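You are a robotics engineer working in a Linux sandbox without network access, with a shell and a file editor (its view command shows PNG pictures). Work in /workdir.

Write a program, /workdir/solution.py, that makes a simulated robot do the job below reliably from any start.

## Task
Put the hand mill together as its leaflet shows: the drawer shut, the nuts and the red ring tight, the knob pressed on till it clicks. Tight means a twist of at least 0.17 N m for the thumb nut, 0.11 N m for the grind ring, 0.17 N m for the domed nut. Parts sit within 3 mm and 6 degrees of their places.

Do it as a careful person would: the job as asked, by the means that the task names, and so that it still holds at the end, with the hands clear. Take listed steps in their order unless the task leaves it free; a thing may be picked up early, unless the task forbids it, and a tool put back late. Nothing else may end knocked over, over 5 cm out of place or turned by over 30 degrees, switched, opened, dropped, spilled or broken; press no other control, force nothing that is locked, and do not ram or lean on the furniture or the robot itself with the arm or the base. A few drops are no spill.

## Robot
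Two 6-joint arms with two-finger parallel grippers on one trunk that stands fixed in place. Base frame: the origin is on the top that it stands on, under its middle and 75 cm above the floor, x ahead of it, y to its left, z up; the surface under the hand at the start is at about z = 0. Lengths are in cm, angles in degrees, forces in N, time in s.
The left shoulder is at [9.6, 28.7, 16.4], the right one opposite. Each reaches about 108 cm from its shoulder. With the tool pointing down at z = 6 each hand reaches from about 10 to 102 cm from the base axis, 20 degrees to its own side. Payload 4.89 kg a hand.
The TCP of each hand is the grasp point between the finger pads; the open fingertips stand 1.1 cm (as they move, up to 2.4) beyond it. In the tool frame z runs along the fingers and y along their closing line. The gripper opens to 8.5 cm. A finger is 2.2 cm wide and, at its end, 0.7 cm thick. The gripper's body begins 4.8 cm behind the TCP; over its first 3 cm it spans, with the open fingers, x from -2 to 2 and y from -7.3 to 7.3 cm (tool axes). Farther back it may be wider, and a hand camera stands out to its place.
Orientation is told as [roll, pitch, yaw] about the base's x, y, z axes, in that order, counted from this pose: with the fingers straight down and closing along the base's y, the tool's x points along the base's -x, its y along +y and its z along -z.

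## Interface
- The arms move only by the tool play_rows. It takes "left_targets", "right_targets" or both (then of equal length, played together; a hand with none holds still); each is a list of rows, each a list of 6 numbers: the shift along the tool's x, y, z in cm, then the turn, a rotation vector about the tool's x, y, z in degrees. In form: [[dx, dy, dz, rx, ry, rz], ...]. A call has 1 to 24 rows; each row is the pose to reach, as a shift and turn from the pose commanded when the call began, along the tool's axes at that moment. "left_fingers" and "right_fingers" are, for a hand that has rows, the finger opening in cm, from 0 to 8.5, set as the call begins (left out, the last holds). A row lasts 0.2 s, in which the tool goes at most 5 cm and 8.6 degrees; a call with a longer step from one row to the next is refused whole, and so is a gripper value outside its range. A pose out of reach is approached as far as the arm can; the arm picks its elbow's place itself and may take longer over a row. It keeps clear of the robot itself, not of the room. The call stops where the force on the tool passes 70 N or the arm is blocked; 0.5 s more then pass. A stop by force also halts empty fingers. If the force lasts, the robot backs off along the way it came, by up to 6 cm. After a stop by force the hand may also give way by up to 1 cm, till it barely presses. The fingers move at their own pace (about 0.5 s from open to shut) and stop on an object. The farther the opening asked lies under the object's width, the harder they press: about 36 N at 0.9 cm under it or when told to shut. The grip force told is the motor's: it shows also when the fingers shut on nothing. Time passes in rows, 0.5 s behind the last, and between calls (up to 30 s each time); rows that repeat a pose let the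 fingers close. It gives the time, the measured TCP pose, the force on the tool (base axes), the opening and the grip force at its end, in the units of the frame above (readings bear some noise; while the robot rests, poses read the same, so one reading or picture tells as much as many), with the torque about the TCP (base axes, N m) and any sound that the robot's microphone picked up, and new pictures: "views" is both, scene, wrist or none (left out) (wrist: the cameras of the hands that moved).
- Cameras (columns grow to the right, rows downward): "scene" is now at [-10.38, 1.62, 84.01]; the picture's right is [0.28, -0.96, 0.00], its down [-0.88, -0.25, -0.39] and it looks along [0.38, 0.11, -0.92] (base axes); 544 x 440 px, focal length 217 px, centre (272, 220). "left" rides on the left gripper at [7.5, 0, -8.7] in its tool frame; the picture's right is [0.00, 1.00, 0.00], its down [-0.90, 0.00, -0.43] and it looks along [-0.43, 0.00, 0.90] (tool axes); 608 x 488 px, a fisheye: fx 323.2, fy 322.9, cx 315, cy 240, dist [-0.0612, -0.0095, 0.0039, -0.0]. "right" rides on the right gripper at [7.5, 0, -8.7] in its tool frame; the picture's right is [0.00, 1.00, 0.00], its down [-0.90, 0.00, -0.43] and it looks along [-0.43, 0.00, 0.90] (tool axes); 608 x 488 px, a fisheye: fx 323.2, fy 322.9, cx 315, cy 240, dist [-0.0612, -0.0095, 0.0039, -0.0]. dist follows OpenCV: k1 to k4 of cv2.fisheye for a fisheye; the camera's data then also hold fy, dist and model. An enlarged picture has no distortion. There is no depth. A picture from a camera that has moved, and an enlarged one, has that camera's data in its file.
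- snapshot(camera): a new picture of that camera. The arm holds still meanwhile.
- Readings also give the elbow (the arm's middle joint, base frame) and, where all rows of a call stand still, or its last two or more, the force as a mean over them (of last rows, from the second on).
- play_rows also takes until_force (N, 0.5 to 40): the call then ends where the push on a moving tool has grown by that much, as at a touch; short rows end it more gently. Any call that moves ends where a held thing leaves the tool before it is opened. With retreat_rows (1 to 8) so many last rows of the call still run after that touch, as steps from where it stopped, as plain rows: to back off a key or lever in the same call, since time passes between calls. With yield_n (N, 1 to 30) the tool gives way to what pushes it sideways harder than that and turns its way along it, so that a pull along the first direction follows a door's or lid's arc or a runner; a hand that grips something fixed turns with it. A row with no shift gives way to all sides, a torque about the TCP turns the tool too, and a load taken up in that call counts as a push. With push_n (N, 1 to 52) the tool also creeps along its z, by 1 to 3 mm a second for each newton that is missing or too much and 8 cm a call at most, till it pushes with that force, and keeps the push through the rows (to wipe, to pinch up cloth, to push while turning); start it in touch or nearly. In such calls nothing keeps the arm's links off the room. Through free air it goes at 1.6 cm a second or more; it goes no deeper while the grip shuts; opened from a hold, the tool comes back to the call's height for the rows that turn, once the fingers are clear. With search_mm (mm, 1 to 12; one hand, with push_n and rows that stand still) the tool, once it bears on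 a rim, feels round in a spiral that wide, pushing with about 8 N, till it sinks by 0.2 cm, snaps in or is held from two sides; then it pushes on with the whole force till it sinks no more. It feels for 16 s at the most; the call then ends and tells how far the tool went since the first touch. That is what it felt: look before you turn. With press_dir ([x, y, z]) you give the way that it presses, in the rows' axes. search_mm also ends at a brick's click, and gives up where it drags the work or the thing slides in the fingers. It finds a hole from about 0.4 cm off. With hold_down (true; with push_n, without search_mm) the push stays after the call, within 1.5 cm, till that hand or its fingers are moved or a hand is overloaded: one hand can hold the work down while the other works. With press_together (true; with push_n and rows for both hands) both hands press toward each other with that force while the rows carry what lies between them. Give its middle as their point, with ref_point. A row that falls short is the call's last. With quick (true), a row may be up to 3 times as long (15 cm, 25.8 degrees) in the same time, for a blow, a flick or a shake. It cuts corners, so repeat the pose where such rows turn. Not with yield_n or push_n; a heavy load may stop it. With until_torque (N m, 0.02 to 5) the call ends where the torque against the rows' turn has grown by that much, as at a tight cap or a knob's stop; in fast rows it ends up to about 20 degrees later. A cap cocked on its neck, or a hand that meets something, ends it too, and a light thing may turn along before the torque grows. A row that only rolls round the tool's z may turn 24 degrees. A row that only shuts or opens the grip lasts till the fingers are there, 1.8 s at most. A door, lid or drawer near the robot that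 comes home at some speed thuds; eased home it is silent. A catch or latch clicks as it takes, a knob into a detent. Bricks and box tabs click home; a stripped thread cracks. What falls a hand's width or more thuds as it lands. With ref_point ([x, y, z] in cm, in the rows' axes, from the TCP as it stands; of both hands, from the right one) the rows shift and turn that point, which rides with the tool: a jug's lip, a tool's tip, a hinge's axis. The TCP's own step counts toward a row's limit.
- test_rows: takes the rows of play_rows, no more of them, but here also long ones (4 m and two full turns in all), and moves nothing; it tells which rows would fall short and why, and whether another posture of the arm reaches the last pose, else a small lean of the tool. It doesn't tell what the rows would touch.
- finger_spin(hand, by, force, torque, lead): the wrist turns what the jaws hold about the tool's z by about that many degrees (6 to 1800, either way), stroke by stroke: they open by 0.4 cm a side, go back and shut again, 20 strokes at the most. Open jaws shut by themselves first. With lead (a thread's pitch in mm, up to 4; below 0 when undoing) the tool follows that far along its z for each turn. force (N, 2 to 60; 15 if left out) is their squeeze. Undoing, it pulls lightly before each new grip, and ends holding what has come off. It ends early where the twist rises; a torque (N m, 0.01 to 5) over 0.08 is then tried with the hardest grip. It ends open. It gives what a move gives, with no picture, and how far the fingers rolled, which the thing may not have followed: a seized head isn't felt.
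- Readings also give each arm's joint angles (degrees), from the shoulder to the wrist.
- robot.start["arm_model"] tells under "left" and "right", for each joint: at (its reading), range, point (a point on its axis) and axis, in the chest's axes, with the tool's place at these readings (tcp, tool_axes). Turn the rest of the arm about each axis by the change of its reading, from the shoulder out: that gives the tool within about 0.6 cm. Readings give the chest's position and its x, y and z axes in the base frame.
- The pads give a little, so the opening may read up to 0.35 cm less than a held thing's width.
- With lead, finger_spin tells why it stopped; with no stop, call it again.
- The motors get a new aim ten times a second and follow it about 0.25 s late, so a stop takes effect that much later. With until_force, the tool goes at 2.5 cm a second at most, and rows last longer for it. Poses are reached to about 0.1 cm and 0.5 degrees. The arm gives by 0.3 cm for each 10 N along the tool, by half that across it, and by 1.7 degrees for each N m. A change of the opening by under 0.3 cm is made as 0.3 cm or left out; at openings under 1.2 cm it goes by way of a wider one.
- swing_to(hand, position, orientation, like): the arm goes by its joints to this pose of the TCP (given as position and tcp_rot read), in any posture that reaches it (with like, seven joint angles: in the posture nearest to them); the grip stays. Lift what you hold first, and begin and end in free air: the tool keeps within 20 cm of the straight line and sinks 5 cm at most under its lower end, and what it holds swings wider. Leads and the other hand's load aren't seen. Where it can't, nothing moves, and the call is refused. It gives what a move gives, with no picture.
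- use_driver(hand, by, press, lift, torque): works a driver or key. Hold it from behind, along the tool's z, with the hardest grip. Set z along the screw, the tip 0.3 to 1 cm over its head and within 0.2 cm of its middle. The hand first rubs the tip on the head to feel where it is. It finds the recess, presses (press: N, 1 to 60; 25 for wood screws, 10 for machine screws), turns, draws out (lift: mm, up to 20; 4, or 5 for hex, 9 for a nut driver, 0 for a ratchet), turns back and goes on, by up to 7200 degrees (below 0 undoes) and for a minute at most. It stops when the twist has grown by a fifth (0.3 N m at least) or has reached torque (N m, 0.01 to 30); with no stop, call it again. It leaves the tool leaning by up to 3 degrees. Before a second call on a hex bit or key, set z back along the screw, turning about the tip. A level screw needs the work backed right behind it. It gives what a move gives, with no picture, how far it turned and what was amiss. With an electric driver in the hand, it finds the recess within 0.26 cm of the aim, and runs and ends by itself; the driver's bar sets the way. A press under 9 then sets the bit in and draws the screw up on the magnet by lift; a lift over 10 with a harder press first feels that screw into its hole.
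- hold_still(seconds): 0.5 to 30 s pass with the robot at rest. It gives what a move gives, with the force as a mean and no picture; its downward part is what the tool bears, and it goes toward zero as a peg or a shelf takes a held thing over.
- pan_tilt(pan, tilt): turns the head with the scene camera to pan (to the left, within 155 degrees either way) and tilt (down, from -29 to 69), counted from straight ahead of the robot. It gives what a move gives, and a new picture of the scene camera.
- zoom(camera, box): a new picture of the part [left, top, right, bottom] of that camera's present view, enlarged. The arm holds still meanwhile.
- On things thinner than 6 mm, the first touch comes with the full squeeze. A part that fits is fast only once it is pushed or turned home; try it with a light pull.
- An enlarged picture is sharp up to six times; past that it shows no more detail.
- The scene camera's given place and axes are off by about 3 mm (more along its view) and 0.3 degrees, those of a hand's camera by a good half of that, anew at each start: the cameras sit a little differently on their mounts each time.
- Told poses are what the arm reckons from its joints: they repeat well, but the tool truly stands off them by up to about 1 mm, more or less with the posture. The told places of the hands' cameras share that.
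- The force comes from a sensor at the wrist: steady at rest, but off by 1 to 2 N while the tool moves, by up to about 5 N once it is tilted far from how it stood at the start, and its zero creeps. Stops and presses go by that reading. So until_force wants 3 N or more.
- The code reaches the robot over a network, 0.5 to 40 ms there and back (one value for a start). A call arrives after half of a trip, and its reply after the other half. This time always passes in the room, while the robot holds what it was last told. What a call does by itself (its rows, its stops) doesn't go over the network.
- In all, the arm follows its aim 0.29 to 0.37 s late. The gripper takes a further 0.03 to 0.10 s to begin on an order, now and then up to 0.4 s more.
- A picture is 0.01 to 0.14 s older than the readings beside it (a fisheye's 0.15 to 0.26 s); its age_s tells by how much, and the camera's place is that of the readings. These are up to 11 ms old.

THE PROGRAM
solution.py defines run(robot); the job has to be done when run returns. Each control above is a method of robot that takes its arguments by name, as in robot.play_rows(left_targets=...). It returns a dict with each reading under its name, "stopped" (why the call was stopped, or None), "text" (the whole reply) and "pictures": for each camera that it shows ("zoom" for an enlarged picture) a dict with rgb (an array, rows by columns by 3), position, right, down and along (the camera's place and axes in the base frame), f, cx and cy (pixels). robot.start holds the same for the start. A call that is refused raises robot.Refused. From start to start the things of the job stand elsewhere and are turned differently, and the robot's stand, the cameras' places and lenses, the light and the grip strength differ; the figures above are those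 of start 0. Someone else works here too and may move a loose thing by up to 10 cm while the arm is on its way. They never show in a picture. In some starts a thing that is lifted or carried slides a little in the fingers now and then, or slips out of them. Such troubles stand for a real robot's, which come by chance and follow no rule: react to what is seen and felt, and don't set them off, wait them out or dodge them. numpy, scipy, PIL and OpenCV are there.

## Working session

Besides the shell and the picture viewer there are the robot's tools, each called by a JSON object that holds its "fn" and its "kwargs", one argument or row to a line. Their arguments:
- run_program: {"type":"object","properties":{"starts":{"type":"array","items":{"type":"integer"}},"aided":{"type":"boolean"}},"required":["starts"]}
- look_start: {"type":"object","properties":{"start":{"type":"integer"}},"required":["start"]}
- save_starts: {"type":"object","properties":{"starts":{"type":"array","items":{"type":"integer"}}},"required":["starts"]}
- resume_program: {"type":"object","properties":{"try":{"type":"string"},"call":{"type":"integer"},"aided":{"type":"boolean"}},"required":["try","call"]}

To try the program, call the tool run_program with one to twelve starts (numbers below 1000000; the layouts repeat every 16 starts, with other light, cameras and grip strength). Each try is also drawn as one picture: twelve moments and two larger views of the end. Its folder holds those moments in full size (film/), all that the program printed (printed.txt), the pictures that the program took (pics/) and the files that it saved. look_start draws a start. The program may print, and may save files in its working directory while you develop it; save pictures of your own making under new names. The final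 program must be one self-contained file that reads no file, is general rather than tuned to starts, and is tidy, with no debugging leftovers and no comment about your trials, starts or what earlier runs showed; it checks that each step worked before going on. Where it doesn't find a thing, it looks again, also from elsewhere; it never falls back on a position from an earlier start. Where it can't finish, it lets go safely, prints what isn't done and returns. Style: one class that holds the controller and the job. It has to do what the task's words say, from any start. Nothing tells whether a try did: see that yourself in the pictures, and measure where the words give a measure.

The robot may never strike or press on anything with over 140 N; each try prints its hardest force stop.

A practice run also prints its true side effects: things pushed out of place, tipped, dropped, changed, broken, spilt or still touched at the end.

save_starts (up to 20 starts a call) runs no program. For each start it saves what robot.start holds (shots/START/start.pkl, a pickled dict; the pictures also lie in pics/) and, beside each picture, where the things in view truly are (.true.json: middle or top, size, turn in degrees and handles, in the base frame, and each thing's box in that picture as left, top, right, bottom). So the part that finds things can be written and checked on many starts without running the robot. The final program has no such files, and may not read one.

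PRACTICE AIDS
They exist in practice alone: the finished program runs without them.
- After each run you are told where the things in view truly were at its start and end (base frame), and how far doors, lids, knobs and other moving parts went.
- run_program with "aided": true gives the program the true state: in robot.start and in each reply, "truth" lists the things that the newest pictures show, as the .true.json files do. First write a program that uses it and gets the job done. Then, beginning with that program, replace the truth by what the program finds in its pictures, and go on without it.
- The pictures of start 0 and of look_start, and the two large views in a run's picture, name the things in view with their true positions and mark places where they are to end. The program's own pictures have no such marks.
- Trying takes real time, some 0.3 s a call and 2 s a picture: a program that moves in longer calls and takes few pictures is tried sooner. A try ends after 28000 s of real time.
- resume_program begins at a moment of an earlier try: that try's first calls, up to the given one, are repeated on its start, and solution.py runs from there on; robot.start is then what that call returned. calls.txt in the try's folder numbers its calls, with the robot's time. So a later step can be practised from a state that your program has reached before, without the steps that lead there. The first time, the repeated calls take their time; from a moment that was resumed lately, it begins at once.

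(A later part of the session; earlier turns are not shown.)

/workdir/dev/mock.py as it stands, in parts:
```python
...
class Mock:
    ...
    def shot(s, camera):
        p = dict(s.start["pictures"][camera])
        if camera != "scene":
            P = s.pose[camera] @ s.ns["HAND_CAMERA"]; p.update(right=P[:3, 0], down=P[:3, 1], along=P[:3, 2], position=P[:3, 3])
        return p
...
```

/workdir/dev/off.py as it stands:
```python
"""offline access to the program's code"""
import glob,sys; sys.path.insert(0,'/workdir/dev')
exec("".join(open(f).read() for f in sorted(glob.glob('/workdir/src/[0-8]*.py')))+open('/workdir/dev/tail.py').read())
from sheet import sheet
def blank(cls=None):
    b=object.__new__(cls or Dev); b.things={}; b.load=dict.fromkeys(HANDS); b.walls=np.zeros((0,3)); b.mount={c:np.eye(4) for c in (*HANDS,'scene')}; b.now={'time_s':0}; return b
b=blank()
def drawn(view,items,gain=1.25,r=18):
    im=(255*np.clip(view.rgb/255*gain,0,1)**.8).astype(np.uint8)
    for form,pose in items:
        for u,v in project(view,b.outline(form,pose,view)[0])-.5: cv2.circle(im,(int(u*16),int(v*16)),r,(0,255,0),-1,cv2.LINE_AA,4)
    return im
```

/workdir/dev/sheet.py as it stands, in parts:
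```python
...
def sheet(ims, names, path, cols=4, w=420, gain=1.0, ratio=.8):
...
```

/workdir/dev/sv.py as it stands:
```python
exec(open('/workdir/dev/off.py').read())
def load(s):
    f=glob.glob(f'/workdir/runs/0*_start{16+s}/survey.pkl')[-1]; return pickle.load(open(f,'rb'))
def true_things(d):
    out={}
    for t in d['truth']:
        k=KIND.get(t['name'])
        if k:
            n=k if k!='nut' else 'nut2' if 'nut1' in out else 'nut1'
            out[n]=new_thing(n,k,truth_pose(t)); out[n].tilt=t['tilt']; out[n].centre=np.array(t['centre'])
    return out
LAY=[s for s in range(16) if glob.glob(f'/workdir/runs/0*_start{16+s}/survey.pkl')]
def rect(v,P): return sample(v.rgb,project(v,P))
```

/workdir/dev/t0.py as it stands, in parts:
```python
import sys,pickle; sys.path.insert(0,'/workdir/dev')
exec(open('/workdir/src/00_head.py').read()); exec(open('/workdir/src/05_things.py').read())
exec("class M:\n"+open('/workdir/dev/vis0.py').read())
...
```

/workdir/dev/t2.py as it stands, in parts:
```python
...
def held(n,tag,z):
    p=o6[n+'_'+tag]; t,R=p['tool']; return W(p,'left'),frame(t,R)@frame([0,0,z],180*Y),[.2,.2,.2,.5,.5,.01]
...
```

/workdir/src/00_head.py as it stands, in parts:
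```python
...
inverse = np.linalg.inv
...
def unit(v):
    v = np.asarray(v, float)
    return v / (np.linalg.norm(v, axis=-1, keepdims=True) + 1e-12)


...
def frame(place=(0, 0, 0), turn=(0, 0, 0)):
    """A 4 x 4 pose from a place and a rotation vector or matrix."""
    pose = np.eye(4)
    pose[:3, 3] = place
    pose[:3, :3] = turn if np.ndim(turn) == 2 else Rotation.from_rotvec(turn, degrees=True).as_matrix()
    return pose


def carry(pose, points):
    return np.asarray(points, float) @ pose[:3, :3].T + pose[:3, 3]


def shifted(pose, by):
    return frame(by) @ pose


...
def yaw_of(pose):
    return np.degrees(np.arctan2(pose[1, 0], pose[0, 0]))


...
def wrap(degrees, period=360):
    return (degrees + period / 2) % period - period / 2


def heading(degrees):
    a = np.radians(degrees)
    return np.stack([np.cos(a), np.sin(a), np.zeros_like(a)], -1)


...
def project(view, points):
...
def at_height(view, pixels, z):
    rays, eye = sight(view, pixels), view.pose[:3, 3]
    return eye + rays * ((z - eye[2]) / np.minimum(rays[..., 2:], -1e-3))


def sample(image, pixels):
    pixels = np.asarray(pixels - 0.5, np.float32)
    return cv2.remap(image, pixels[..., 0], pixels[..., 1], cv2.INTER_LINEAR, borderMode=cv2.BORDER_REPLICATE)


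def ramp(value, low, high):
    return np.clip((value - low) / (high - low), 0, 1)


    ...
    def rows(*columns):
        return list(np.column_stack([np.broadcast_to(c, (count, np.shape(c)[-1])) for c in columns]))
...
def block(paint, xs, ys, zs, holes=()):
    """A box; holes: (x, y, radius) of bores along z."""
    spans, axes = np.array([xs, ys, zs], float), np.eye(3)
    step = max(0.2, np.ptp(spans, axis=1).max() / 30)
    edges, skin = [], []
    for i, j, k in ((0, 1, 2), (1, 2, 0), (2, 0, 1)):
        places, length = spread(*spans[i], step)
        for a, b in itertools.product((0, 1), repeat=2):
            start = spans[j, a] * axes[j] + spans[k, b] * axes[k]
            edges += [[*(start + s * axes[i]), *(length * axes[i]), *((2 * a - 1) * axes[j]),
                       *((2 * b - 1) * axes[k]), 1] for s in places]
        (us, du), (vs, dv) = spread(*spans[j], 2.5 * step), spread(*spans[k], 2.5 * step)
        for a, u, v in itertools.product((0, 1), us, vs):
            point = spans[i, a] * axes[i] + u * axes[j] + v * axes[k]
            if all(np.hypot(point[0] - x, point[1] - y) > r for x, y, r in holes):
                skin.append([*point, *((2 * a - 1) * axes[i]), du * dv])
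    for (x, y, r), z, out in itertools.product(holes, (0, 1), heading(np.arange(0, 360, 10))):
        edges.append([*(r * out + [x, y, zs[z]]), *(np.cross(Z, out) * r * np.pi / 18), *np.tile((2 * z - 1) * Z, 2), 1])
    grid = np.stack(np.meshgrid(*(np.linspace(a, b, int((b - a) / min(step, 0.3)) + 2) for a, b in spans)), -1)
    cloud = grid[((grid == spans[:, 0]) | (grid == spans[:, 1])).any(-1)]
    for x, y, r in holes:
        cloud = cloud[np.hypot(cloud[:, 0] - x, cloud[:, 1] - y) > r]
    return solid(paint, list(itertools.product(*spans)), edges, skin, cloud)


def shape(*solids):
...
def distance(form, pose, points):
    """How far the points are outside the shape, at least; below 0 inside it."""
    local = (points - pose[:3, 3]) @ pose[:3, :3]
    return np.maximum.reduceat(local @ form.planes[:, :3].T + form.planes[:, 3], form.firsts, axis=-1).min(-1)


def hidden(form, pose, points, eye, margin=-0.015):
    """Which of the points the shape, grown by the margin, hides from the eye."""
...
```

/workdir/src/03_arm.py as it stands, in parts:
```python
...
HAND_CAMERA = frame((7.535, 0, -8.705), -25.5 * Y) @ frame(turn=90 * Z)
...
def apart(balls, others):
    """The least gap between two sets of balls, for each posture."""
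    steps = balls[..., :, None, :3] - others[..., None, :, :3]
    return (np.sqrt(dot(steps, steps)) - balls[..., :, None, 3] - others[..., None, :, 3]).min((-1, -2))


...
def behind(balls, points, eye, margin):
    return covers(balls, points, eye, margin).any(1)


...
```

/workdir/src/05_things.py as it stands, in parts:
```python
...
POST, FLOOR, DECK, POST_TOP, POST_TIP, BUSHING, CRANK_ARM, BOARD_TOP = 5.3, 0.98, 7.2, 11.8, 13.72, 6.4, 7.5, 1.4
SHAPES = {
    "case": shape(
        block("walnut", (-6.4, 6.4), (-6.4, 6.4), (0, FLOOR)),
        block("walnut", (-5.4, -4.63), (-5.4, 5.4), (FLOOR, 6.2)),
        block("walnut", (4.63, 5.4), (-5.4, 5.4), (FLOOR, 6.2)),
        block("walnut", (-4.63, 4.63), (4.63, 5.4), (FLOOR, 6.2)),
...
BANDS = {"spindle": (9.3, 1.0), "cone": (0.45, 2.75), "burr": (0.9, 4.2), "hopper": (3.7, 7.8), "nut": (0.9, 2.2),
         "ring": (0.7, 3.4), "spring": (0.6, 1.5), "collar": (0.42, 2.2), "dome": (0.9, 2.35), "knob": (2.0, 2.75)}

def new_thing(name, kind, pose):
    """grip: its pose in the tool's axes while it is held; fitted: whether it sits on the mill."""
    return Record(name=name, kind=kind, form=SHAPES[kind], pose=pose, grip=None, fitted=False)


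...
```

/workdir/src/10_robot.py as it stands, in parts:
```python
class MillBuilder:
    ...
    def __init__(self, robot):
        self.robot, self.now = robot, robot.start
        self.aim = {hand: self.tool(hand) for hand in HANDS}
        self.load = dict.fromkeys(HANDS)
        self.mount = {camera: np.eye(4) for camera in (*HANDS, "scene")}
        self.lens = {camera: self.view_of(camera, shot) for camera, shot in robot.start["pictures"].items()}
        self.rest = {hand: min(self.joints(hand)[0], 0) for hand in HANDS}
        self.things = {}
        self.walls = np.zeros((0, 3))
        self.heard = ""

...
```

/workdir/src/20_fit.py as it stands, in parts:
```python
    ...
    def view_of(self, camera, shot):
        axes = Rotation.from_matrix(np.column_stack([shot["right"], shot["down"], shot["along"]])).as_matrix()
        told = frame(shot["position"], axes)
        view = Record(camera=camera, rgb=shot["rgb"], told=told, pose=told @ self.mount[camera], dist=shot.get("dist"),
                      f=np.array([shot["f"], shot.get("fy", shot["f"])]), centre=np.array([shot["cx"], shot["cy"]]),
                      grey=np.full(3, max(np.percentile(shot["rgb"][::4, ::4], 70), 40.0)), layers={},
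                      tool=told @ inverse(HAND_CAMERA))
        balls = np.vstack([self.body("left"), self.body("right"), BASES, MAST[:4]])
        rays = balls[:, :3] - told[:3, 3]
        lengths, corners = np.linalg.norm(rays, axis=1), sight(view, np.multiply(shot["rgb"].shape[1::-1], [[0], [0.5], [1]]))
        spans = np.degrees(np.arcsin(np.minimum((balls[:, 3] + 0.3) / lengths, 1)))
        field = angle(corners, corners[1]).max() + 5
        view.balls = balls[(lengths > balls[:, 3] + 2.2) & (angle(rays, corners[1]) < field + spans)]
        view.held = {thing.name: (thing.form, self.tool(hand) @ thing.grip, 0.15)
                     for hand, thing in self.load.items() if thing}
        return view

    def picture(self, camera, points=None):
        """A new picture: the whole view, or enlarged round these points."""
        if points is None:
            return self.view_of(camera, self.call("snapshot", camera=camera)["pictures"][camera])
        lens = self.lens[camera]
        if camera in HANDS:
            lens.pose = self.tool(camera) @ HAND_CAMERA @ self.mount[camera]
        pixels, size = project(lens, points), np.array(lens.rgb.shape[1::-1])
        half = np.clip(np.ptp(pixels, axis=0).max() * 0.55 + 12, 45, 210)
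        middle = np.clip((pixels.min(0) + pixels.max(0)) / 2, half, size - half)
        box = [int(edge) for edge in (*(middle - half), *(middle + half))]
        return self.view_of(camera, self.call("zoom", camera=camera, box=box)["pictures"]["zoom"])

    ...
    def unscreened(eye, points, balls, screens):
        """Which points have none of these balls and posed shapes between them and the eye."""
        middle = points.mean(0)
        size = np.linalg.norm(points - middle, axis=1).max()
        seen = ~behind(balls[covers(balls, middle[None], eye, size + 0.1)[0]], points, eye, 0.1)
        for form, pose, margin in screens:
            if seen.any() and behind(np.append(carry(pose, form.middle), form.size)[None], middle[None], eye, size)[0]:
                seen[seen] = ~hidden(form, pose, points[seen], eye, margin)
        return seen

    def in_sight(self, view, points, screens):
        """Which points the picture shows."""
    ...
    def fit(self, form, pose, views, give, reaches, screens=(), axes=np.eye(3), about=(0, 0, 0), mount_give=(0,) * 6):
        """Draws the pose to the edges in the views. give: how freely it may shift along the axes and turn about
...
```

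```bash
cd /workdir
python - <<'EOF'
s=open('src/00_head.py').read()
s=s.replace("int((b - a) / min(step, 0.3)) + 2)","int((b - a) / np.clip(0.3, step / 2, step)) + 2)")
open('src/00_head.py','w').write(s)
s=open('src/05_things.py').read()
s=s.replace('''

def new_thing(''','''
# Colours against the table's: the logs of red / green, green / blue and brightness, then how much each varies.
PAINTS = {"walnut": (0.35, 0.27, -0.7, 0.09, 0.1, 0.6), "beech": (0.25, 0.4, -0.1, 0.08, 0.1, 0.5),
          "brass": (0.26, 0.9, -0.3, 0.14, 0.3, 0.8), "red": (0.9, 0.06, -0.4, 0.28, 0.16, 0.7),
          "copper": (0.6, 0.5, -0.6, 0.16, 0.22, 1.0), "paper": (0.03, 0.05, 0.7, 0.09, 0.1, 0.35),
          "ivory": (0.05, 0.1, 0.2, 0.08, 0.09, 0.4), "white": (0.03, 0.04, 0.55, 0.08, 0.08, 0.35),
          "steel": (0.02, 0.03, -0.1, 0.14, 0.18, 0.9), "black": (0.02, 0, -1.1, 0.12, 0.12, 0.55)}
GREYS = ("ivory", "white", "steel", "black")


def tilts_of(kind):
    """The ways a thing may lie, as rotation vectors, the usual one first."""
    tilts = {"leaflet": [-63.2 * Y], "spindle": [90 * X], "bridge": np.outer((0, 90, 165), X),
             "crank": [0 * X, 90 * X, -90 * X, 180 * unit([1, 0, 0.09])]}
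    return [tuple(tilt) for tilt in tilts.get(kind, np.outer((0, 180, 40, 75, 100, 140) if kind in BANDS else [0], X))]


def resting(kind, tilt, yaw=0, place=(0, 0, 0)):
    """The pose with this tilt and yaw in which a thing lies on the place."""
    form, pose = SHAPES[kind], frame(turn=yaw * Z) @ frame(turn=tilt)
    return shifted(pose, np.subtract(place, [*carry(pose, form.middle)[:2], carry(pose, form.corners)[:, 2].min()]))


@functools.cache
def probes_of(kind, tilt):
    """Where to test colours: points of the skin with their normals and paints, then points just round the thing."""
    form, pose = SHAPES[kind], resting(kind, tilt)
    points, normals = carry(pose, form.skin[:, :3]), form.skin[:, 3:6] @ pose[:3, :3].T
    weights = form.skin[:, 6] * (normals[:, 2] > -0.7) * (distance(form, pose, points + 0.05 * normals) > 0)
    for paint in set(form.paints):
        weights[form.paints == paint] /= weights[form.paints == paint].sum() ** 0.3
    random = np.random.default_rng(0)
    picks = random.choice(len(points), 70, p=weights / weights.sum())
    cloud, away = carry(pose, form.cloud), min(0.3 + 0.12 * form.size, 1.5)
    halo = random.choice(cloud, 4000) + away * heading(random.uniform(0, 360, 4000))
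    halo = halo[np.argsort(-cKDTree(cloud[:, :2]).query(halo[:, :2])[0])[:40]]
    paints = [list(PAINTS).index(paint) for paint in [*form.paints[picks], *form.paints[[0] * len(halo)]]]
    return Record(points=np.vstack([points[picks], halo]) @ pose[:3, :3] + inverse(pose)[:3, 3],
                  normals=np.vstack([form.skin[picks, 3:6], np.tile(pose[2, :3], (len(halo), 1))]),
                  paints=np.array(paints), on=np.arange(len(paints)) < len(picks))


def new_thing(''')
open('src/05_things.py','w').write(s)
s=open('src/20_fit.py').read()
s=s.replace('''        for form, pose, margin in screens:
            if seen.any() and behind(np.append(carry(pose, form.middle), form.size)[None], middle[None], eye, size)[0]:
                seen[seen] = ~hidden(form, pose, points[seen], eye, margin)
''','''        for form, pose, margin in screens:
            near = seen & behind(np.append(carry(pose, form.middle), form.size)[None], points, eye, max(margin, 0))
            if near.any():
                seen[near] = ~hidden(form, pose, points[near], eye, margin)
''')
s=s.replace('''                      grey=np.full(3, max(np.percentile(shot["rgb"][::4, ::4], 70), 40.0)), layers={},
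                      tool=told @ inverse(HAND_CAMERA))''','''                      layers={}, tool=told @ inverse(HAND_CAMERA))''')
s=s.replace('''                     for hand, thing in self.load.items() if thing}
        return view
''','''                     for hand, thing in self.load.items() if thing}
        view.grey = self.table_colour(view)
        return view

    def table_colour(self, view):
        """The table's grey as this camera gives it, taken anew from each picture that shows much of the table."""
        points = grid_round((30, 8), (20, 34), 1.5)
        points = points[self.in_sight(view, points, [])]
        if len(points) > 350:
            colours = sample(view.rgb, project(view, points)[None])[0] + 1.0
            plain = colours[(np.abs(np.diff(np.log(colours))) < 0.2).all(1)]
            if len(plain) > 150:
                self.grey[view.camera] = np.median(plain, 0)
        return self.grey[view.camera]
''')
open('src/20_fit.py','w').write(s)
s=open('src/10_robot.py').read()
s=s.replace('''        self.lens = {camera''','''        self.grey = {camera: np.full(3, 105.0) for camera in self.mount}
        self.lens = {camera''')
open('src/10_robot.py','w').write(s)
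s=open('src/00_head.py').read()
s=s.replace('''def ramp(''','''def grid_round(middle, span, step):
    """Points on the table within the span of the middle, along x and y."""
    xs, ys = (m + np.arange(-(s // step), s // step + 1) * step for m, s in zip(middle, np.broadcast_to(span, 2)))
    return np.stack(np.meshgrid(xs, ys, [0]), -1).reshape(-1, 3)


def ramp(''')
open('src/00_head.py','w').write(s)
EOF
cat > src/25_find.py <<'EOF'

    # ---------------------------------------------------------------- finding things
    def paint_maps(self, view):
        """How much the pixels of the halved picture look like each paint. Grey ones have to stand out as well."""
        if "paints" not in view.layers:
            image = cv2.resize(view.rgb, None, fx=0.5, fy=0.5, interpolation=cv2.INTER_AREA)
            logs = np.log((image + 2.0) / (view.grey + 2)).astype(np.float32)
            colours = np.dstack([-np.diff(logs), logs.mean(-1)])
            window = int(np.clip(2 * view.f[0] / view.pose[2, 3], 4, 90)) * 2 + 1
            change = np.linalg.norm(np.log((image + 2.0) / (cv2.medianBlur(image, window) + 2.0)), axis=-1)
            maps = [np.exp(-0.5 * (((colours - row[:3]) / row[3:]) ** 2).sum(-1))
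                    * (ramp(change, 0.08, 0.35) if paint in GREYS else 1) for paint, row in PAINTS.items()]
            view.layers["paints"] = np.array([cv2.GaussianBlur(one, (0, 0), 0.8) for one in maps], np.float16)
        return view.layers["paints"]

    def open_map(self, view, name):
        """Which pixels of the halved picture show neither the robot nor a known thing, the board apart."""
        size = self.paint_maps(view).shape[:0:-1]
        pixels = np.stack(np.meshgrid(*(np.arange(3, 2 * length, 6) for length in size)), -1)
        points, eye = at_height(view, pixels, 0).reshape(-1, 3), view.pose[:3, 3]
        if "robot" not in view.layers:
            view.layers["robot"] = ~behind(view.balls, points, eye, 0.3) & (unit(points - eye) @ view.pose[:3, 2] > 0.6)
        screens = [(form, pose, 0.2) for form, pose, _ in [*self.screens(name, "board"), *view.held.values()]]
        shown = view.layers["robot"] & self.unscreened(eye, points, view.balls[:0], screens)
        return np.pad(cv2.resize(shown.reshape(pixels.shape[:2]).astype(np.uint8), size), 1)

    def resemblance(self, probes, poses, views, masks, picks=slice(None)):
        """For each pose: how much better the colours suit the thing on it than round it."""
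        points, normals, paints, on = (rows[picks] for rows in vars(probes).values())
        sums = np.zeros((2, len(poses), len(points)))
        for view, mask in zip(views, masks):
            toward = view.pose[:3, 3] - poses[:, :3, 3]
            near = np.flatnonzero(unit(toward) @ view.pose[:3, 2] < -0.4)
            turns, toward = poses[near, :3, :3], toward[near]
            pixels = project(view, points @ turns.transpose(0, 2, 1) + poses[near, None, :3, 3]) / 2
            u, v = np.clip(pixels + 1, 0, np.array(mask.shape[::-1]) - 1).astype(int).transpose(2, 0, 1)
            sharp = np.minimum(view.f[0] / np.linalg.norm(toward, axis=1, keepdims=True) / 8, 1)
            weights = mask[v, u] * np.maximum((unit(toward)[:, None] @ turns)[:, 0] @ normals.T, 0) * sharp
            sums[0, near] += weights * np.pad(self.paint_maps(view), ((0, 0), (1, 1), (1, 1)))[paints, v, u]
            sums[1, near] += weights
        inside, outside = (sums[0][:, part].sum(1) / (sums[1][:, part].sum(1) + 0.12 * part.sum() + 1e-6) for part in (on, ~on))
        return inside - outside

    def support(self, points, margin=0.0):
        """The height of what these points lie over: the board, grown by the margin, or the table."""
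        if "board" not in self.things:
            return np.zeros(np.shape(points)[:-1])
        local = carry(inverse(self.things["board"].pose), points)
        return BOARD_TOP * (np.abs(local[..., :2]) < SHAPES["board"].corners.max(0)[:2] + margin).all(-1)

    def guesses(self, name, kind, views, places, count):
        """The poses on these places that suit the colours best, with their scores."""
        tilt, size = tilts_of(kind)[0], SHAPES[kind].size
        probes, masks = probes_of(kind, tilt), [self.open_map(view, name) for view in views]
        places = places + np.outer(self.support(places) * (size < 8), Z)
        yaws = [0] if kind == "leaflet" or kind in BANDS and not any(tilt) else range(0, 360, 12)

        def lying(yaw):
            return resting(kind, tilt, yaw) + np.pad(places[:, :, None], ((0, 0), (0, 1), (3, 0)))
        central = np.argsort(np.linalg.norm(carry(resting(kind, tilt), probes.points)[:, :2], axis=1) + 99 * ~probes.on)[:8]
        rough = self.resemblance(probes, lying(0), views, masks, central)
        places = places[np.argsort(-rough)[:4000 // len(yaws) + 500]]
        poses = np.vstack([lying(yaw) for yaw in yaws])
        scores, middles, found = self.resemblance(probes, poses, views, masks), np.tile(places, (len(yaws), 1)), []
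        while len(found) < count and scores.max() > 0.03:
            best = scores.argmax()
            found.append((scores[best], poses[best]))
            scores[np.linalg.norm(middles - middles[best], axis=1) < size + 0.5] = 0
        return found
EOF
cat >> dev/sv.py <<'EOF'
def regrey(views):
    b.grey={c:np.full(3,105.) for c in b.mount}
    for v in views: v.layers={}; v.grey=b.table_colour(v)
def leaflets(d): return {f'leaflet{k}':new_thing(f'leaflet{k}','leaflet',resting('leaflet',tilts_of('leaflet')[0],t['yaw']+90,(t['centre'][0]-2.95,t['centre'][1],0))) for k,t in enumerate(t for t in d['truth'] if 'leaflet' in t['name'])}
def mid(kind,pose): return carry(pose,SHAPES[kind].middle)
EOF
cat > dev/t11.py <<'EOF'
exec(open('/workdir/dev/sv.py').read())
for s in LAY[int(sys.argv[1])::2]:
    d=load(s); T=true_things(d); regrey(d['start']+d['wide']+d['scene']+d['hand']); b.things={}; t0=time.time()
    G=b.guesses('l','leaflet',d['wide'],grid_round((60,10),(20,90),1.5),4)
    out=[f"L{s}",*[f"{sc:.2f}@{p[0,3]:.0f},{p[1,3]:.0f}" for sc,p in G]]
    b.things=leaflets(d)
    for n in 'case board drawer hopper ring bridge crank burr knob nut1 nut2 collar cone dome spring'.split():
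        k=T[n].kind; size=SHAPES[k].size
        if n=='drawer': b.things['spindle']=T['spindle']
        big=n in('case','board'); by=T['board'].pose[1,3]
        G=b.guesses(n,k,d['wide'][1:]+d['scene'] if big else d['scene']+d['hand'],grid_round((28,15),(34,50),1.) if big else grid_round((28,by+25),(34,50),np.clip(size/5,.4,1)),5)
        cs=[t for t in T.values() if t.kind==k and t.name not in b.things]
        e=[min(np.linalg.norm(mid(k,p)[:2]-t.centre[:2]) for t in cs) for _,p in G]; i=int(np.argmin(e)) if e else 0
        if not e or e[i]>2: out.append(f"{n}:MISS({min(e,default=0):.1f})"); t=T[n] if n not in b.things else cs[0]
        else:
            t=min(cs,key=lambda t:np.linalg.norm(mid(k,G[i][1])[:2]-t.centre[:2])); others=[sc for j,(sc,_) in enumerate(G) if e[j]>2]
            out.append(f"{n[:4]}{'!'*i}:{G[i][0]*100:.0f}/{max(others,default=0)*100:.0f}"+(f" e{e[i]:.1f}" if e[i]>.8 else "")+("" if k in BANDS or abs(wrap(yaw_of(G[i][1])-yaw_of(t.pose),180 if k in('board','bridge') else 360))<12 else f" y{wrap(yaw_of(G[i][1])-yaw_of(t.pose)):.0f}"))
        b.things[t.name]=t
    print(*out,f"{time.time()-t0:.0f}s",flush=True)
EOF
export OMP_NUM_THREADS=1 OPENBLAS_NUM_THREADS=1; python dev/t11.py 0 > /tmp/o0 2>&1 & python dev/t11.py 1 > /tmp/o1 2>&1; wait; cat /tmp/o0 /tmp/o1
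```

```text
L0 0.19@62,13 0.16@63,82 0.10@66,-53 0.07@78,42 case:47/15 boar:72/35 draw:40/32 e0.8 hopp:22/14 ring:48/7 brid:52/39 cran:54/42 y-178 burr:31/27 knob:41/6 nut1:44/6 nut2!:35/44 coll:39/23 cone!!:18/26 e1.3 dome:MISS(25.7) spri!!:28/36 19s
L2 0.21@63,98 0.20@63,18 0.12@62,-46 0.07@57,55 case:45/12 y-169 boar:75/28 draw!:34/37 hopp!!:9/19 e1.3 ring:44/5 brid:59/44 cran:53/36 e0.9 burr!!:22/28 knob:24/10 nut1!:35/8 nut2:36/17 coll:39/16 cone:21/19 dome!!:34/45 spri:29/24 19s
L4 0.26@62,18 0.16@63,86 0.12@62,-44 0.07@62,-16 case:46/20 y12 boar:75/30 draw:44/32 hopp:35/10 ring:50/7 brid:41/41 cran:52/33 y-179 burr:30/27 knob:27/4 e0.8 nut1:53/9 nut2:36/9 coll:45/20 cone:26/21 dome:53/36 spring:MISS(17.0) 19s
L6 0.19@62,13 0.14@66,96 0.09@71,-59 0.05@66,-14 case:54/14 e1.3 boar:72/34 draw:36/32 hopp:24/15 ring:42/13 brid:61/43 cran:57/52 y-176 burr:32/25 knob:41/13 nut1!:33/4 nut2:41/17 coll:35/17 cone!!:20/24 dome:46/34 spri!:26/28 20s
L8 0.22@62,7 0.11@68,-65 0.07@63,85 0.06@80,36 case:43/16 y-82 boar:69/25 e0.9 draw:37/30 hopper:MISS(3.7) ring:42/12 brid:56/46 cran:59/44 burr!:32/33 knob:38/5 nut1:41/9 nut2!:39/41 coll:41/23 cone:27/15 e1.6 dome:50/45 spri:32/27 19s
L10 0.20@63,82 0.19@62,13 0.11@62,-50 0.07@66,-14 case:45/18 boar:70/35 e1.2 draw:39/31 e1.9 y-91 hopp:21/7 ring:38/12 brid:54/44 e0.9 cran:50/50 burr!!:24/26 knob:35/11 nut1!:39/8 nut2:43/39 coll:30/22 cone:24/17 e1.3 dome:MISS(22.8) spring:MISS(8.9) 19s
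L13 0.20@62,13 0.17@62,92 0.09@71,-59 0.06@56,52 case:46/13 e1.1 y98 boar:69/27 draw:33/32 e1.3 y84 hopp:25/5 ring:40/8 brid:57/43 cran:55/42 burr:35/28 knob:49/7 nut1:37/6 nut2:30/6 coll:43/21 cone:23/17 dome:54/38 spring:MISS(18.0) 18s
L15 0.22@62,13 0.15@66,96 0.11@62,-50 0.06@66,-14 case:40/19 e1.2 y-174 boar:67/33 e0.9 drawer:MISS(2.1) hopp:30/8 ring:53/0 brid:53/41 e0.8 cran:44/36 e0.9 burr!!:27/29 knob:37/7 nut1!:32/9 nut2:33/32 coll:31/22 cone:27/26 dome:53/35 spring:MISS(7.7) 19s
L1 0.24@62,18 0.16@75,97 0.10@62,-36 0.07@53,79 case:49/17 boar:69/27 draw:36/33 hopp:17/8 ring:52/9 brid:52/45 cran:60/46 y-177 burr:34/26 knob:40/7 nut1:31/12 nut2!:24/31 coll:36/12 cone!!!:13/25 dome:MISS(20.0) spri:29/25 19s
L3 0.21@63,19 0.16@63,84 0.11@68,-59 0.07@80,60 case:40/24 y79 boar:65/37 e1.0 draw:41/37 hopp:20/12 ring:30/4 brid:54/46 cran:56/37 y-180 burr!:25/26 knob:38/11 nut1:34/7 e0.8 nut2!:26/34 e1.0 coll:27/18 e1.0 cone!!!:16/18 e0.9 dome:MISS(23.7) spri!!!:23/26 19s
L5 0.21@62,13 0.19@75,100 0.10@69,-56 0.09@63,76 case:47/16 e0.9 y-83 boar:74/27 draw:40/34 hopp:26/16 ring:40/11 brid:52/46 cran:61/45 y-175 burr:34/26 knob:38/4 nut1:41/7 nut2:23/7 coll:39/18 cone:25/20 dome:MISS(36.3) spri!!!:25/30 19s
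L7 0.24@62,13 0.18@63,82 0.12@62,-50 0.08@54,40 case:49/18 e1.9 y-170 boar:72/30 e1.3 draw!!:34/36 e1.8 y-91 hopp:27/12 e1.1 ring:45/8 e0.9 brid:46/41 e1.5 cran:48/34 burr:31/25 e1.0 knob:41/14 nut1!!:13/7 nut2:31/30 e1.0 coll:29/14 cone:19/19 e1.7 dome!!:32/37 e0.9 spri!!:26/26 19s
L9 0.22@63,12 0.10@62,92 0.09@68,-56 0.06@77,-14 case:46/12 e1.7 boar:58/32 e1.4 drawer:MISS(2.3) hopper:MISS(2.0) ring:30/9 e0.9 brid:42/39 e0.8 cran:52/41 y-176 burr:MISS(3.6) knob:28/25 nut1:29/7 nut2!:26/29 coll:23/16 e1.3 cone:20/14 dome:MISS(17.2) spri!!!:20/25 19s
L11 0.24@53,8 0.15@56,96 0.09@74,25 0.07@72,-10 case:36/12 e1.6 boar:64/25 e0.9 draw:44/29 hopp:32/7 ring:50/9 brid:54/38 cran:53/39 burr:30/25 knob:45/9 nut1:37/6 nut2:25/6 coll:42/23 cone!!:21/24 dome!:36/37 spri:28/27 19s
L14 0.28@62,20 0.25@63,88 0.15@62,-46 0.09@80,-14 case:45/18 y90 boar:71/32 draw:44/34 hopp:23/12 ring:51/12 brid:51/43 cran:47/44 burr:26/23 e0.8 knob:38/14 nut1!:20/9 nut2:44/9 coll:35/20 cone:37/20 dome:MISS(20.8) spri!!!:24/27 19s
```

```bash
cd /workdir; cat > dev/t12.py <<'EOF'
exec(open('/workdir/dev/sv.py').read())
ims=[];names=[]
for s in map(int,sys.argv[1].split(',')):
    d=load(s); T=true_things(d); regrey(d['start']+d['wide']+d['scene']+d['hand']); by=T['board'].pose[1,3]
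    for n in sys.argv[2].split(','):
        b.things={**leaflets(d),**{k:t for k,t in T.items() if k not in sys.argv[2].split(',')}}; k=T[n].kind; size=SHAPES[k].size; V=d['scene']+d['hand']
        G=b.guesses(n,k,V,grid_round((28,by+25),(34,50),np.clip(size/5,.4,1)),4)
        masks=[b.open_map(v,n) for v in V]; pr=probes_of(k,tilts_of(k)[0])
        for sc,p in G+[(0,T[n].pose)]:
            each=[b.resemblance(pr,p[None],[v],[m])[0] for v,m in zip(V,masks)]; v=V[int(np.argmax(each))]; c=mid(k,p)
            g=np.stack(np.meshgrid(np.arange(4,-4,-.04),np.arange(4,-4,-.04)),-1)[...,::-1]
            ims.append(rect(v,c+np.dstack([g,np.zeros(g.shape[:2])]))); names.append(f"{s}{n[:3]} {sc*100:.0f} {c[0]:.0f},{c[1]:.0f}")
            if sc==0: print(s,n,np.array([e for e in each if e]))
sheet(ims,names,'/workdir/pics/a.png',cols=10,w=170,ratio=1)
EOF
python dev/t12.py 0,10,9 dome,spring,cone,burr
```

```text
0 dome [-0.19 -0.23 -0.35 -0.01 -0.07 -0.03]
0 spring [ 0.14  0.13  0.19  0.15  0.16 -0.01  0.2   0.13]
0 cone [ 0.04  0.04  0.06 -0.01  0.1   0.17]
0 burr [0.21 0.21 0.18 0.24 0.14 0.08 0.11]
10 dome [-0.07 -0.08 -0.06  0.09  0.29  0.01 -0.14]
10 spring [ 0.1   0.01 -0.01  0.    0.1   0.09  0.05  0.18]
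10 cone [ 0.05  0.04  0.03 -0.   -0.08  0.02  0.08]
10 burr [0.12 0.06 0.12 0.28 0.16 0.17]
9 dome [-0.    0.08 -0.03  0.19  0.16]
9 spring [ 0.06 -0.07 -0.07 -0.1  -0.03  0.17  0.05 -0.11]
9 cone [-0.05 -0.06 -0.05 -0.05  0.18  0.13  0.07  0.14]
9 burr [-0.25 -0.22 -0.34 -0.25  0.15  0.02  0.09]
```

View /workdir/pics/a.png

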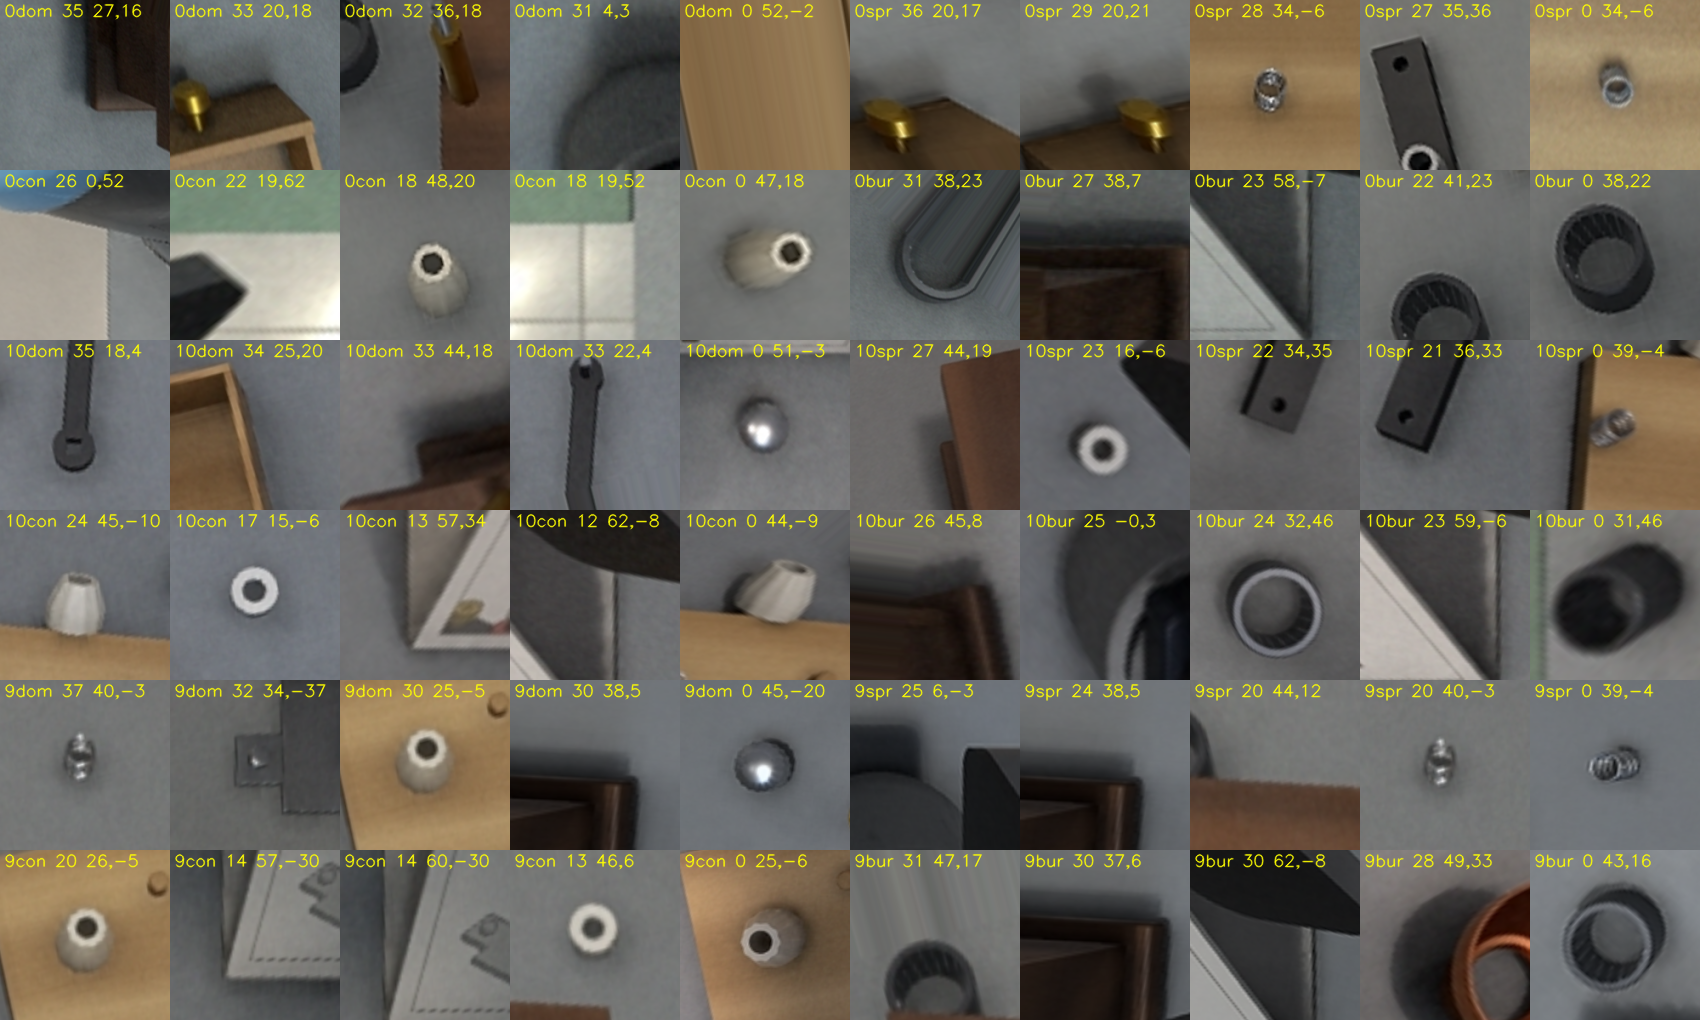

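```bash
cd /workdir; python - <<'EOF'
s=open('src/25_find.py').read()
a=s.index('            window = int'); e=s.index('            view.layers["paints"] =')
s=s[:a]+'''            window = int(np.clip(2 * view.f[0] / view.pose[2, 3], 4, 90)) * 2 + 1
            change = logs - np.log((cv2.medianBlur(image, window) + 2.0) / (view.grey + 2))
            blur = max(window / 24, 1.0)
            sparkle = ramp(cv2.GaussianBlur(np.abs(colours[..., 2] - cv2.GaussianBlur(colours[..., 2], (0, 0), blur)),
                                            (0, 0), blur), 0.02, 0.08)
            marks = {"steel": sparkle, "ivory": sparkle, "white": ramp(change[..., 2], 0.1, 0.4),
                     "black": ramp(-change.mean(-1), 0.05, 0.25)}
            maps = [np.exp(-0.5 * (((colours - row[:3]) / row[3:]) ** 2).sum(-1)) * marks.get(paint, 1)
                    for paint, row in PAINTS.items()]
'''+s[e:]
s=s.replace("(form, pose, 0.2) for","(form, pose, 0.35) for")
open('src/25_find.py','w').write(s)
s=open('src/05_things.py').read()
s=s.replace('GREYS = ("ivory", "white", "steel", "black")\n','').replace('"copper": (0.6, 0.5, -0.6, 0.16, 0.22, 1.0)','"copper": (0.55, 0.42, -0.7, 0.18, 0.22, 1.0)').replace('"steel": (0.02, 0.03, -0.1, 0.14, 0.18, 0.9)','"steel": (0.02, 0.03, 0.1, 0.14, 0.18, 0.7)')
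open('src/05_things.py','w').write(s)
EOF
cat > dev/t11.py <<'EOF'
exec(open('/workdir/dev/sv.py').read())
for s in LAY[int(sys.argv[1])::2]:
    d=load(s); T=true_things(d); regrey(d['start']+d['wide']+d['scene']+d['hand']); t0=time.time(); out=[f"L{s}"]
    b.things=leaflets(d)
    for n in 'case board drawer hopper ring bridge crank burr knob nut1 nut2 collar cone dome spring'.split():
        k=T[n].kind; form=SHAPES[k]; size=form.size
        if n=='drawer': b.things['spindle']=T['spindle']
        big=n in('case','board'); by=T['board'].pose[1,3]; V=d['wide'] if big else d['hand']
        G=b.guesses(n,k,V,grid_round((28,15),(34,50),1.) if big else grid_round((28,by+25),(34,50),np.clip(size/5,.4,1)),8)
        H=[]
        for j,(sc,p) in enumerate(G):
            if sc<.3*G[0][0]: continue
            p,sh=b.fit(form,p,V,(1,1,.02,.1,.1,0 if k in BANDS else 8),np.array((1,.6,.4,.3))*(2 if big else 1.3 if size>4 else .7),b.screens(n)); H.append((sh*sc**.5,p,j,sc,sh))
        H.sort(key=lambda h:-h[0])
        cs=[t for t in T.values() if t.kind==k and t.name not in b.things]
        e=[min(np.linalg.norm(mid(k,h[1])[:2]-t.centre[:2]) for t in cs) for h in H]; i=int(np.argmax(np.array(e)<2)) if e else 0
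        if not e or e[i]>2: out.append(f"{n}:MISS({min(e,default=0):.1f})"); t=T[n] if n not in b.things else cs[0]
        else:
            t=min(cs,key=lambda t:np.linalg.norm(mid(k,H[i][1])[:2]-t.centre[:2])); others=[h[0] for j,h in enumerate(H) if e[j]>2]
            out.append(f"{n[:3]}{'!'*i}{'^'*H[i][2]}:{H[i][0]*100:.0f}/{max(others,default=0)*100:.0f}"+(f" e{e[i]:.1f}" if e[i]>.8 else ""))
        b.things[t.name]=t
    print(*out,f"{time.time()-t0:.0f}s",flush=True)
EOF
cat > dev/two.sh <<'EOF'
#!/bin/bash
export OMP_NUM_THREADS=1 OPENBLAS_NUM_THREADS=1; cd /workdir; f=$1; shift; python $f 0 "$@" > /tmp/o0 2>&1 & python $f 1 "$@" > /tmp/o1 2>&1; wait; cat /tmp/o0 /tmp/o1
EOF
chmod +x dev/two.sh; dev/two.sh dev/t11.py
```

```text
L0 cas:33/0 boa:47/13 dra:33/12 e1.3 hop:39/11 rin:47/0 bri:60/23 cra:54/32 bur:35/20 kno:50/0 nut:45/0 nut!^:39/45 col:33/8 con:37/9 dom^:31/21 spr!^^^^^^^:39/42 12s
L2 cas:32/0 boa:49/15 dra:34/17 e1.6 hop:35/8 rin:34/0 bri:62/27 cra:55/38 bur^:25/16 kno:39/11 nut:51/0 nut!^:42/51 col:50/13 con:32/13 dom!!!^^^^^:16/17 spring:MISS(17.5) 11s
L4 cas:40/11 boa:60/15 dra^:42/12 hop:43/6 rin:35/0 bri^^:46/20 cra:55/23 bur:35/24 kno:25/9 nut^:45/0 nut!:41/45 col:46/17 con:36/8 dom:41/21 spring:MISS(3.6) 11s
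L6 cas:40/8 boa:58/14 dra:37/12 e1.7 hop:41/10 rin:49/0 bri:65/24 cra:54/29 bur^:24/16 kno:43/0 nut:47/0 nut!^:46/47 col:51/12 con:39/11 dom:32/18 spr^^^^:23/19 12s
L8 cas:33/7 boa:40/6 dra:37/10 hop:35/9 rin:48/0 bri:66/20 cra:60/33 bur:37/14 kno:40/4 nut^:37/0 nut!:36/37 col:45/26 con:29/14 dom^:45/25 spr!^^^^^^:23/24 11s
L10 cas:38/11 boa:52/16 dra:43/12 hop:41/7 rin:54/0 bri:57/20 cra:50/26 bur:30/14 kno:24/0 nut:41/0 nut!^:32/41 col:42/21 con:13/13 dom^:29/21 spr^^^:34/26 12s
L13 cas:37/0 boa:44/4 dra^^:29/9 e1.6 hop:32/0 rin:54/0 bri:60/23 cra:55/33 bur:40/19 kno:50/0 nut:45/0 nut:30/0 col:51/24 con:43/14 dom:51/24 spring:MISS(7.9) 12s
L15 cas:33/18 boa:50/13 dra:29/14 e1.6 hop:40/6 rin:43/0 bri:44/23 cra:55/28 bur:34/13 kno:40/0 nut:36/0 nut!^:30/36 col:47/22 con:46/14 dom:39/26 spring:MISS(27.0) 11s
L1 cas:39/13 boa:57/15 dra:38/11 hop:25/7 rin:30/0 bri^:49/27 cra:68/30 bur:32/15 kno:31/0 nut:19/0 nut!^:18/19 col:29/19 con^:29/18 dom!^^:27/30 spring:MISS(5.3) 12s
L3 cas:33/7 boa:45/16 dra:34/13 e1.5 hop:37/7 rin:46/0 bri:53/23 cra:54/35 bur^:23/14 kno:47/0 nut^:41/0 nut:35/0 col:40/28 con:30/11 dom^^^:31/31 spring:MISS(8.5) 11s
L5 cas:39/0 boa:56/17 dra^^:35/10 hop:31/4 rin:42/0 bri:57/22 cra:57/33 bur:40/14 kno:46/0 nut:30/0 nut!^:22/30 col:37/13 con:37/13 dome:MISS(12.0) spring:MISS(6.6) 11s
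L7 cas:24/9 boa:44/15 dra:46/15 hop:36/5 rin:62/0 bri:58/21 cra:47/39 bur^:26/16 kno:42/0 nut:48/0 nut!^:44/48 col:57/10 con:35/12 dome:MISS(10.9) spring:MISS(31.1) 11s
L9 cas:35/0 boa:41/12 dra:40/14 hop:35/7 rin:29/0 bri:62/22 cra:51/30 bur^^:32/13 kno:41/5 nut:55/0 nut!^:43/55 col:36/25 con:37/10 dome:MISS(5.8) spring:MISS(11.1) 12s
L11 cas:23/6 boa:53/19 dra:23/12 e1.1 hop:43/0 rin:49/0 bri:60/26 cra:60/34 bur:36/24 kno:55/0 nut^:33/0 nut!:30/33 col:44/15 con:39/9 dome:MISS(5.5) spring:MISS(23.1) 11s
L14 cas:23/7 boa:48/9 dra^:41/14 hop:39/7 rin:40/0 bri:63/26 cra:57/20 bur:33/15 kno:52/0 nut:40/0 nut!^:22/40 col:39/32 con:32/13 dome:MISS(17.5) spring:MISS(15.5) 12s
```

```bash
cd /workdir; cat > dev/t13.py <<'EOF'
exec(open('/workdir/dev/sv.py').read())
ims=[];names=[]
for s in map(int,sys.argv[1].split(',')):
    d=load(s); T=true_things(d); regrey(d['start']+d['wide']+d['scene']+d['hand'])
    b.things={**leaflets(d),**{k:t for k,t in T.items() if k not in ('dome','spring')}}
    V=sorted(d['hand'],key=lambda v:-sum(b.in_sight(v,T[n].centre[None]*1.,[])[0]*v.f[0]/np.linalg.norm(v.pose[:3,3]-T[n].centre) for n in('dome','spring')))[:2]
    for v in V:
        m=b.paint_maps(v)[list(PAINTS).index('steel')].astype(float); k=b.open_map(v,'dome')[1:-1,1:-1]
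        im=(np.dstack([m*k,m*k,m*.5+.15*(1-k)]).clip(0,1)*255).astype(np.uint8); im=cv2.resize(im,None,fx=2,fy=2); o=v.rgb.copy()
        for n in('dome','spring'):
            for i in(im,o): cv2.circle(i,project(v,T[n].centre).astype(int).tolist(),26,(0,255,0),1)
        ims+=[o,im]; names+=[s,'']
sheet(ims,names,'/workdir/pics/a.png',cols=4,w=450,ratio=1)
EOF
python dev/t13.py 5,7,14
```

```text
(no output)
```

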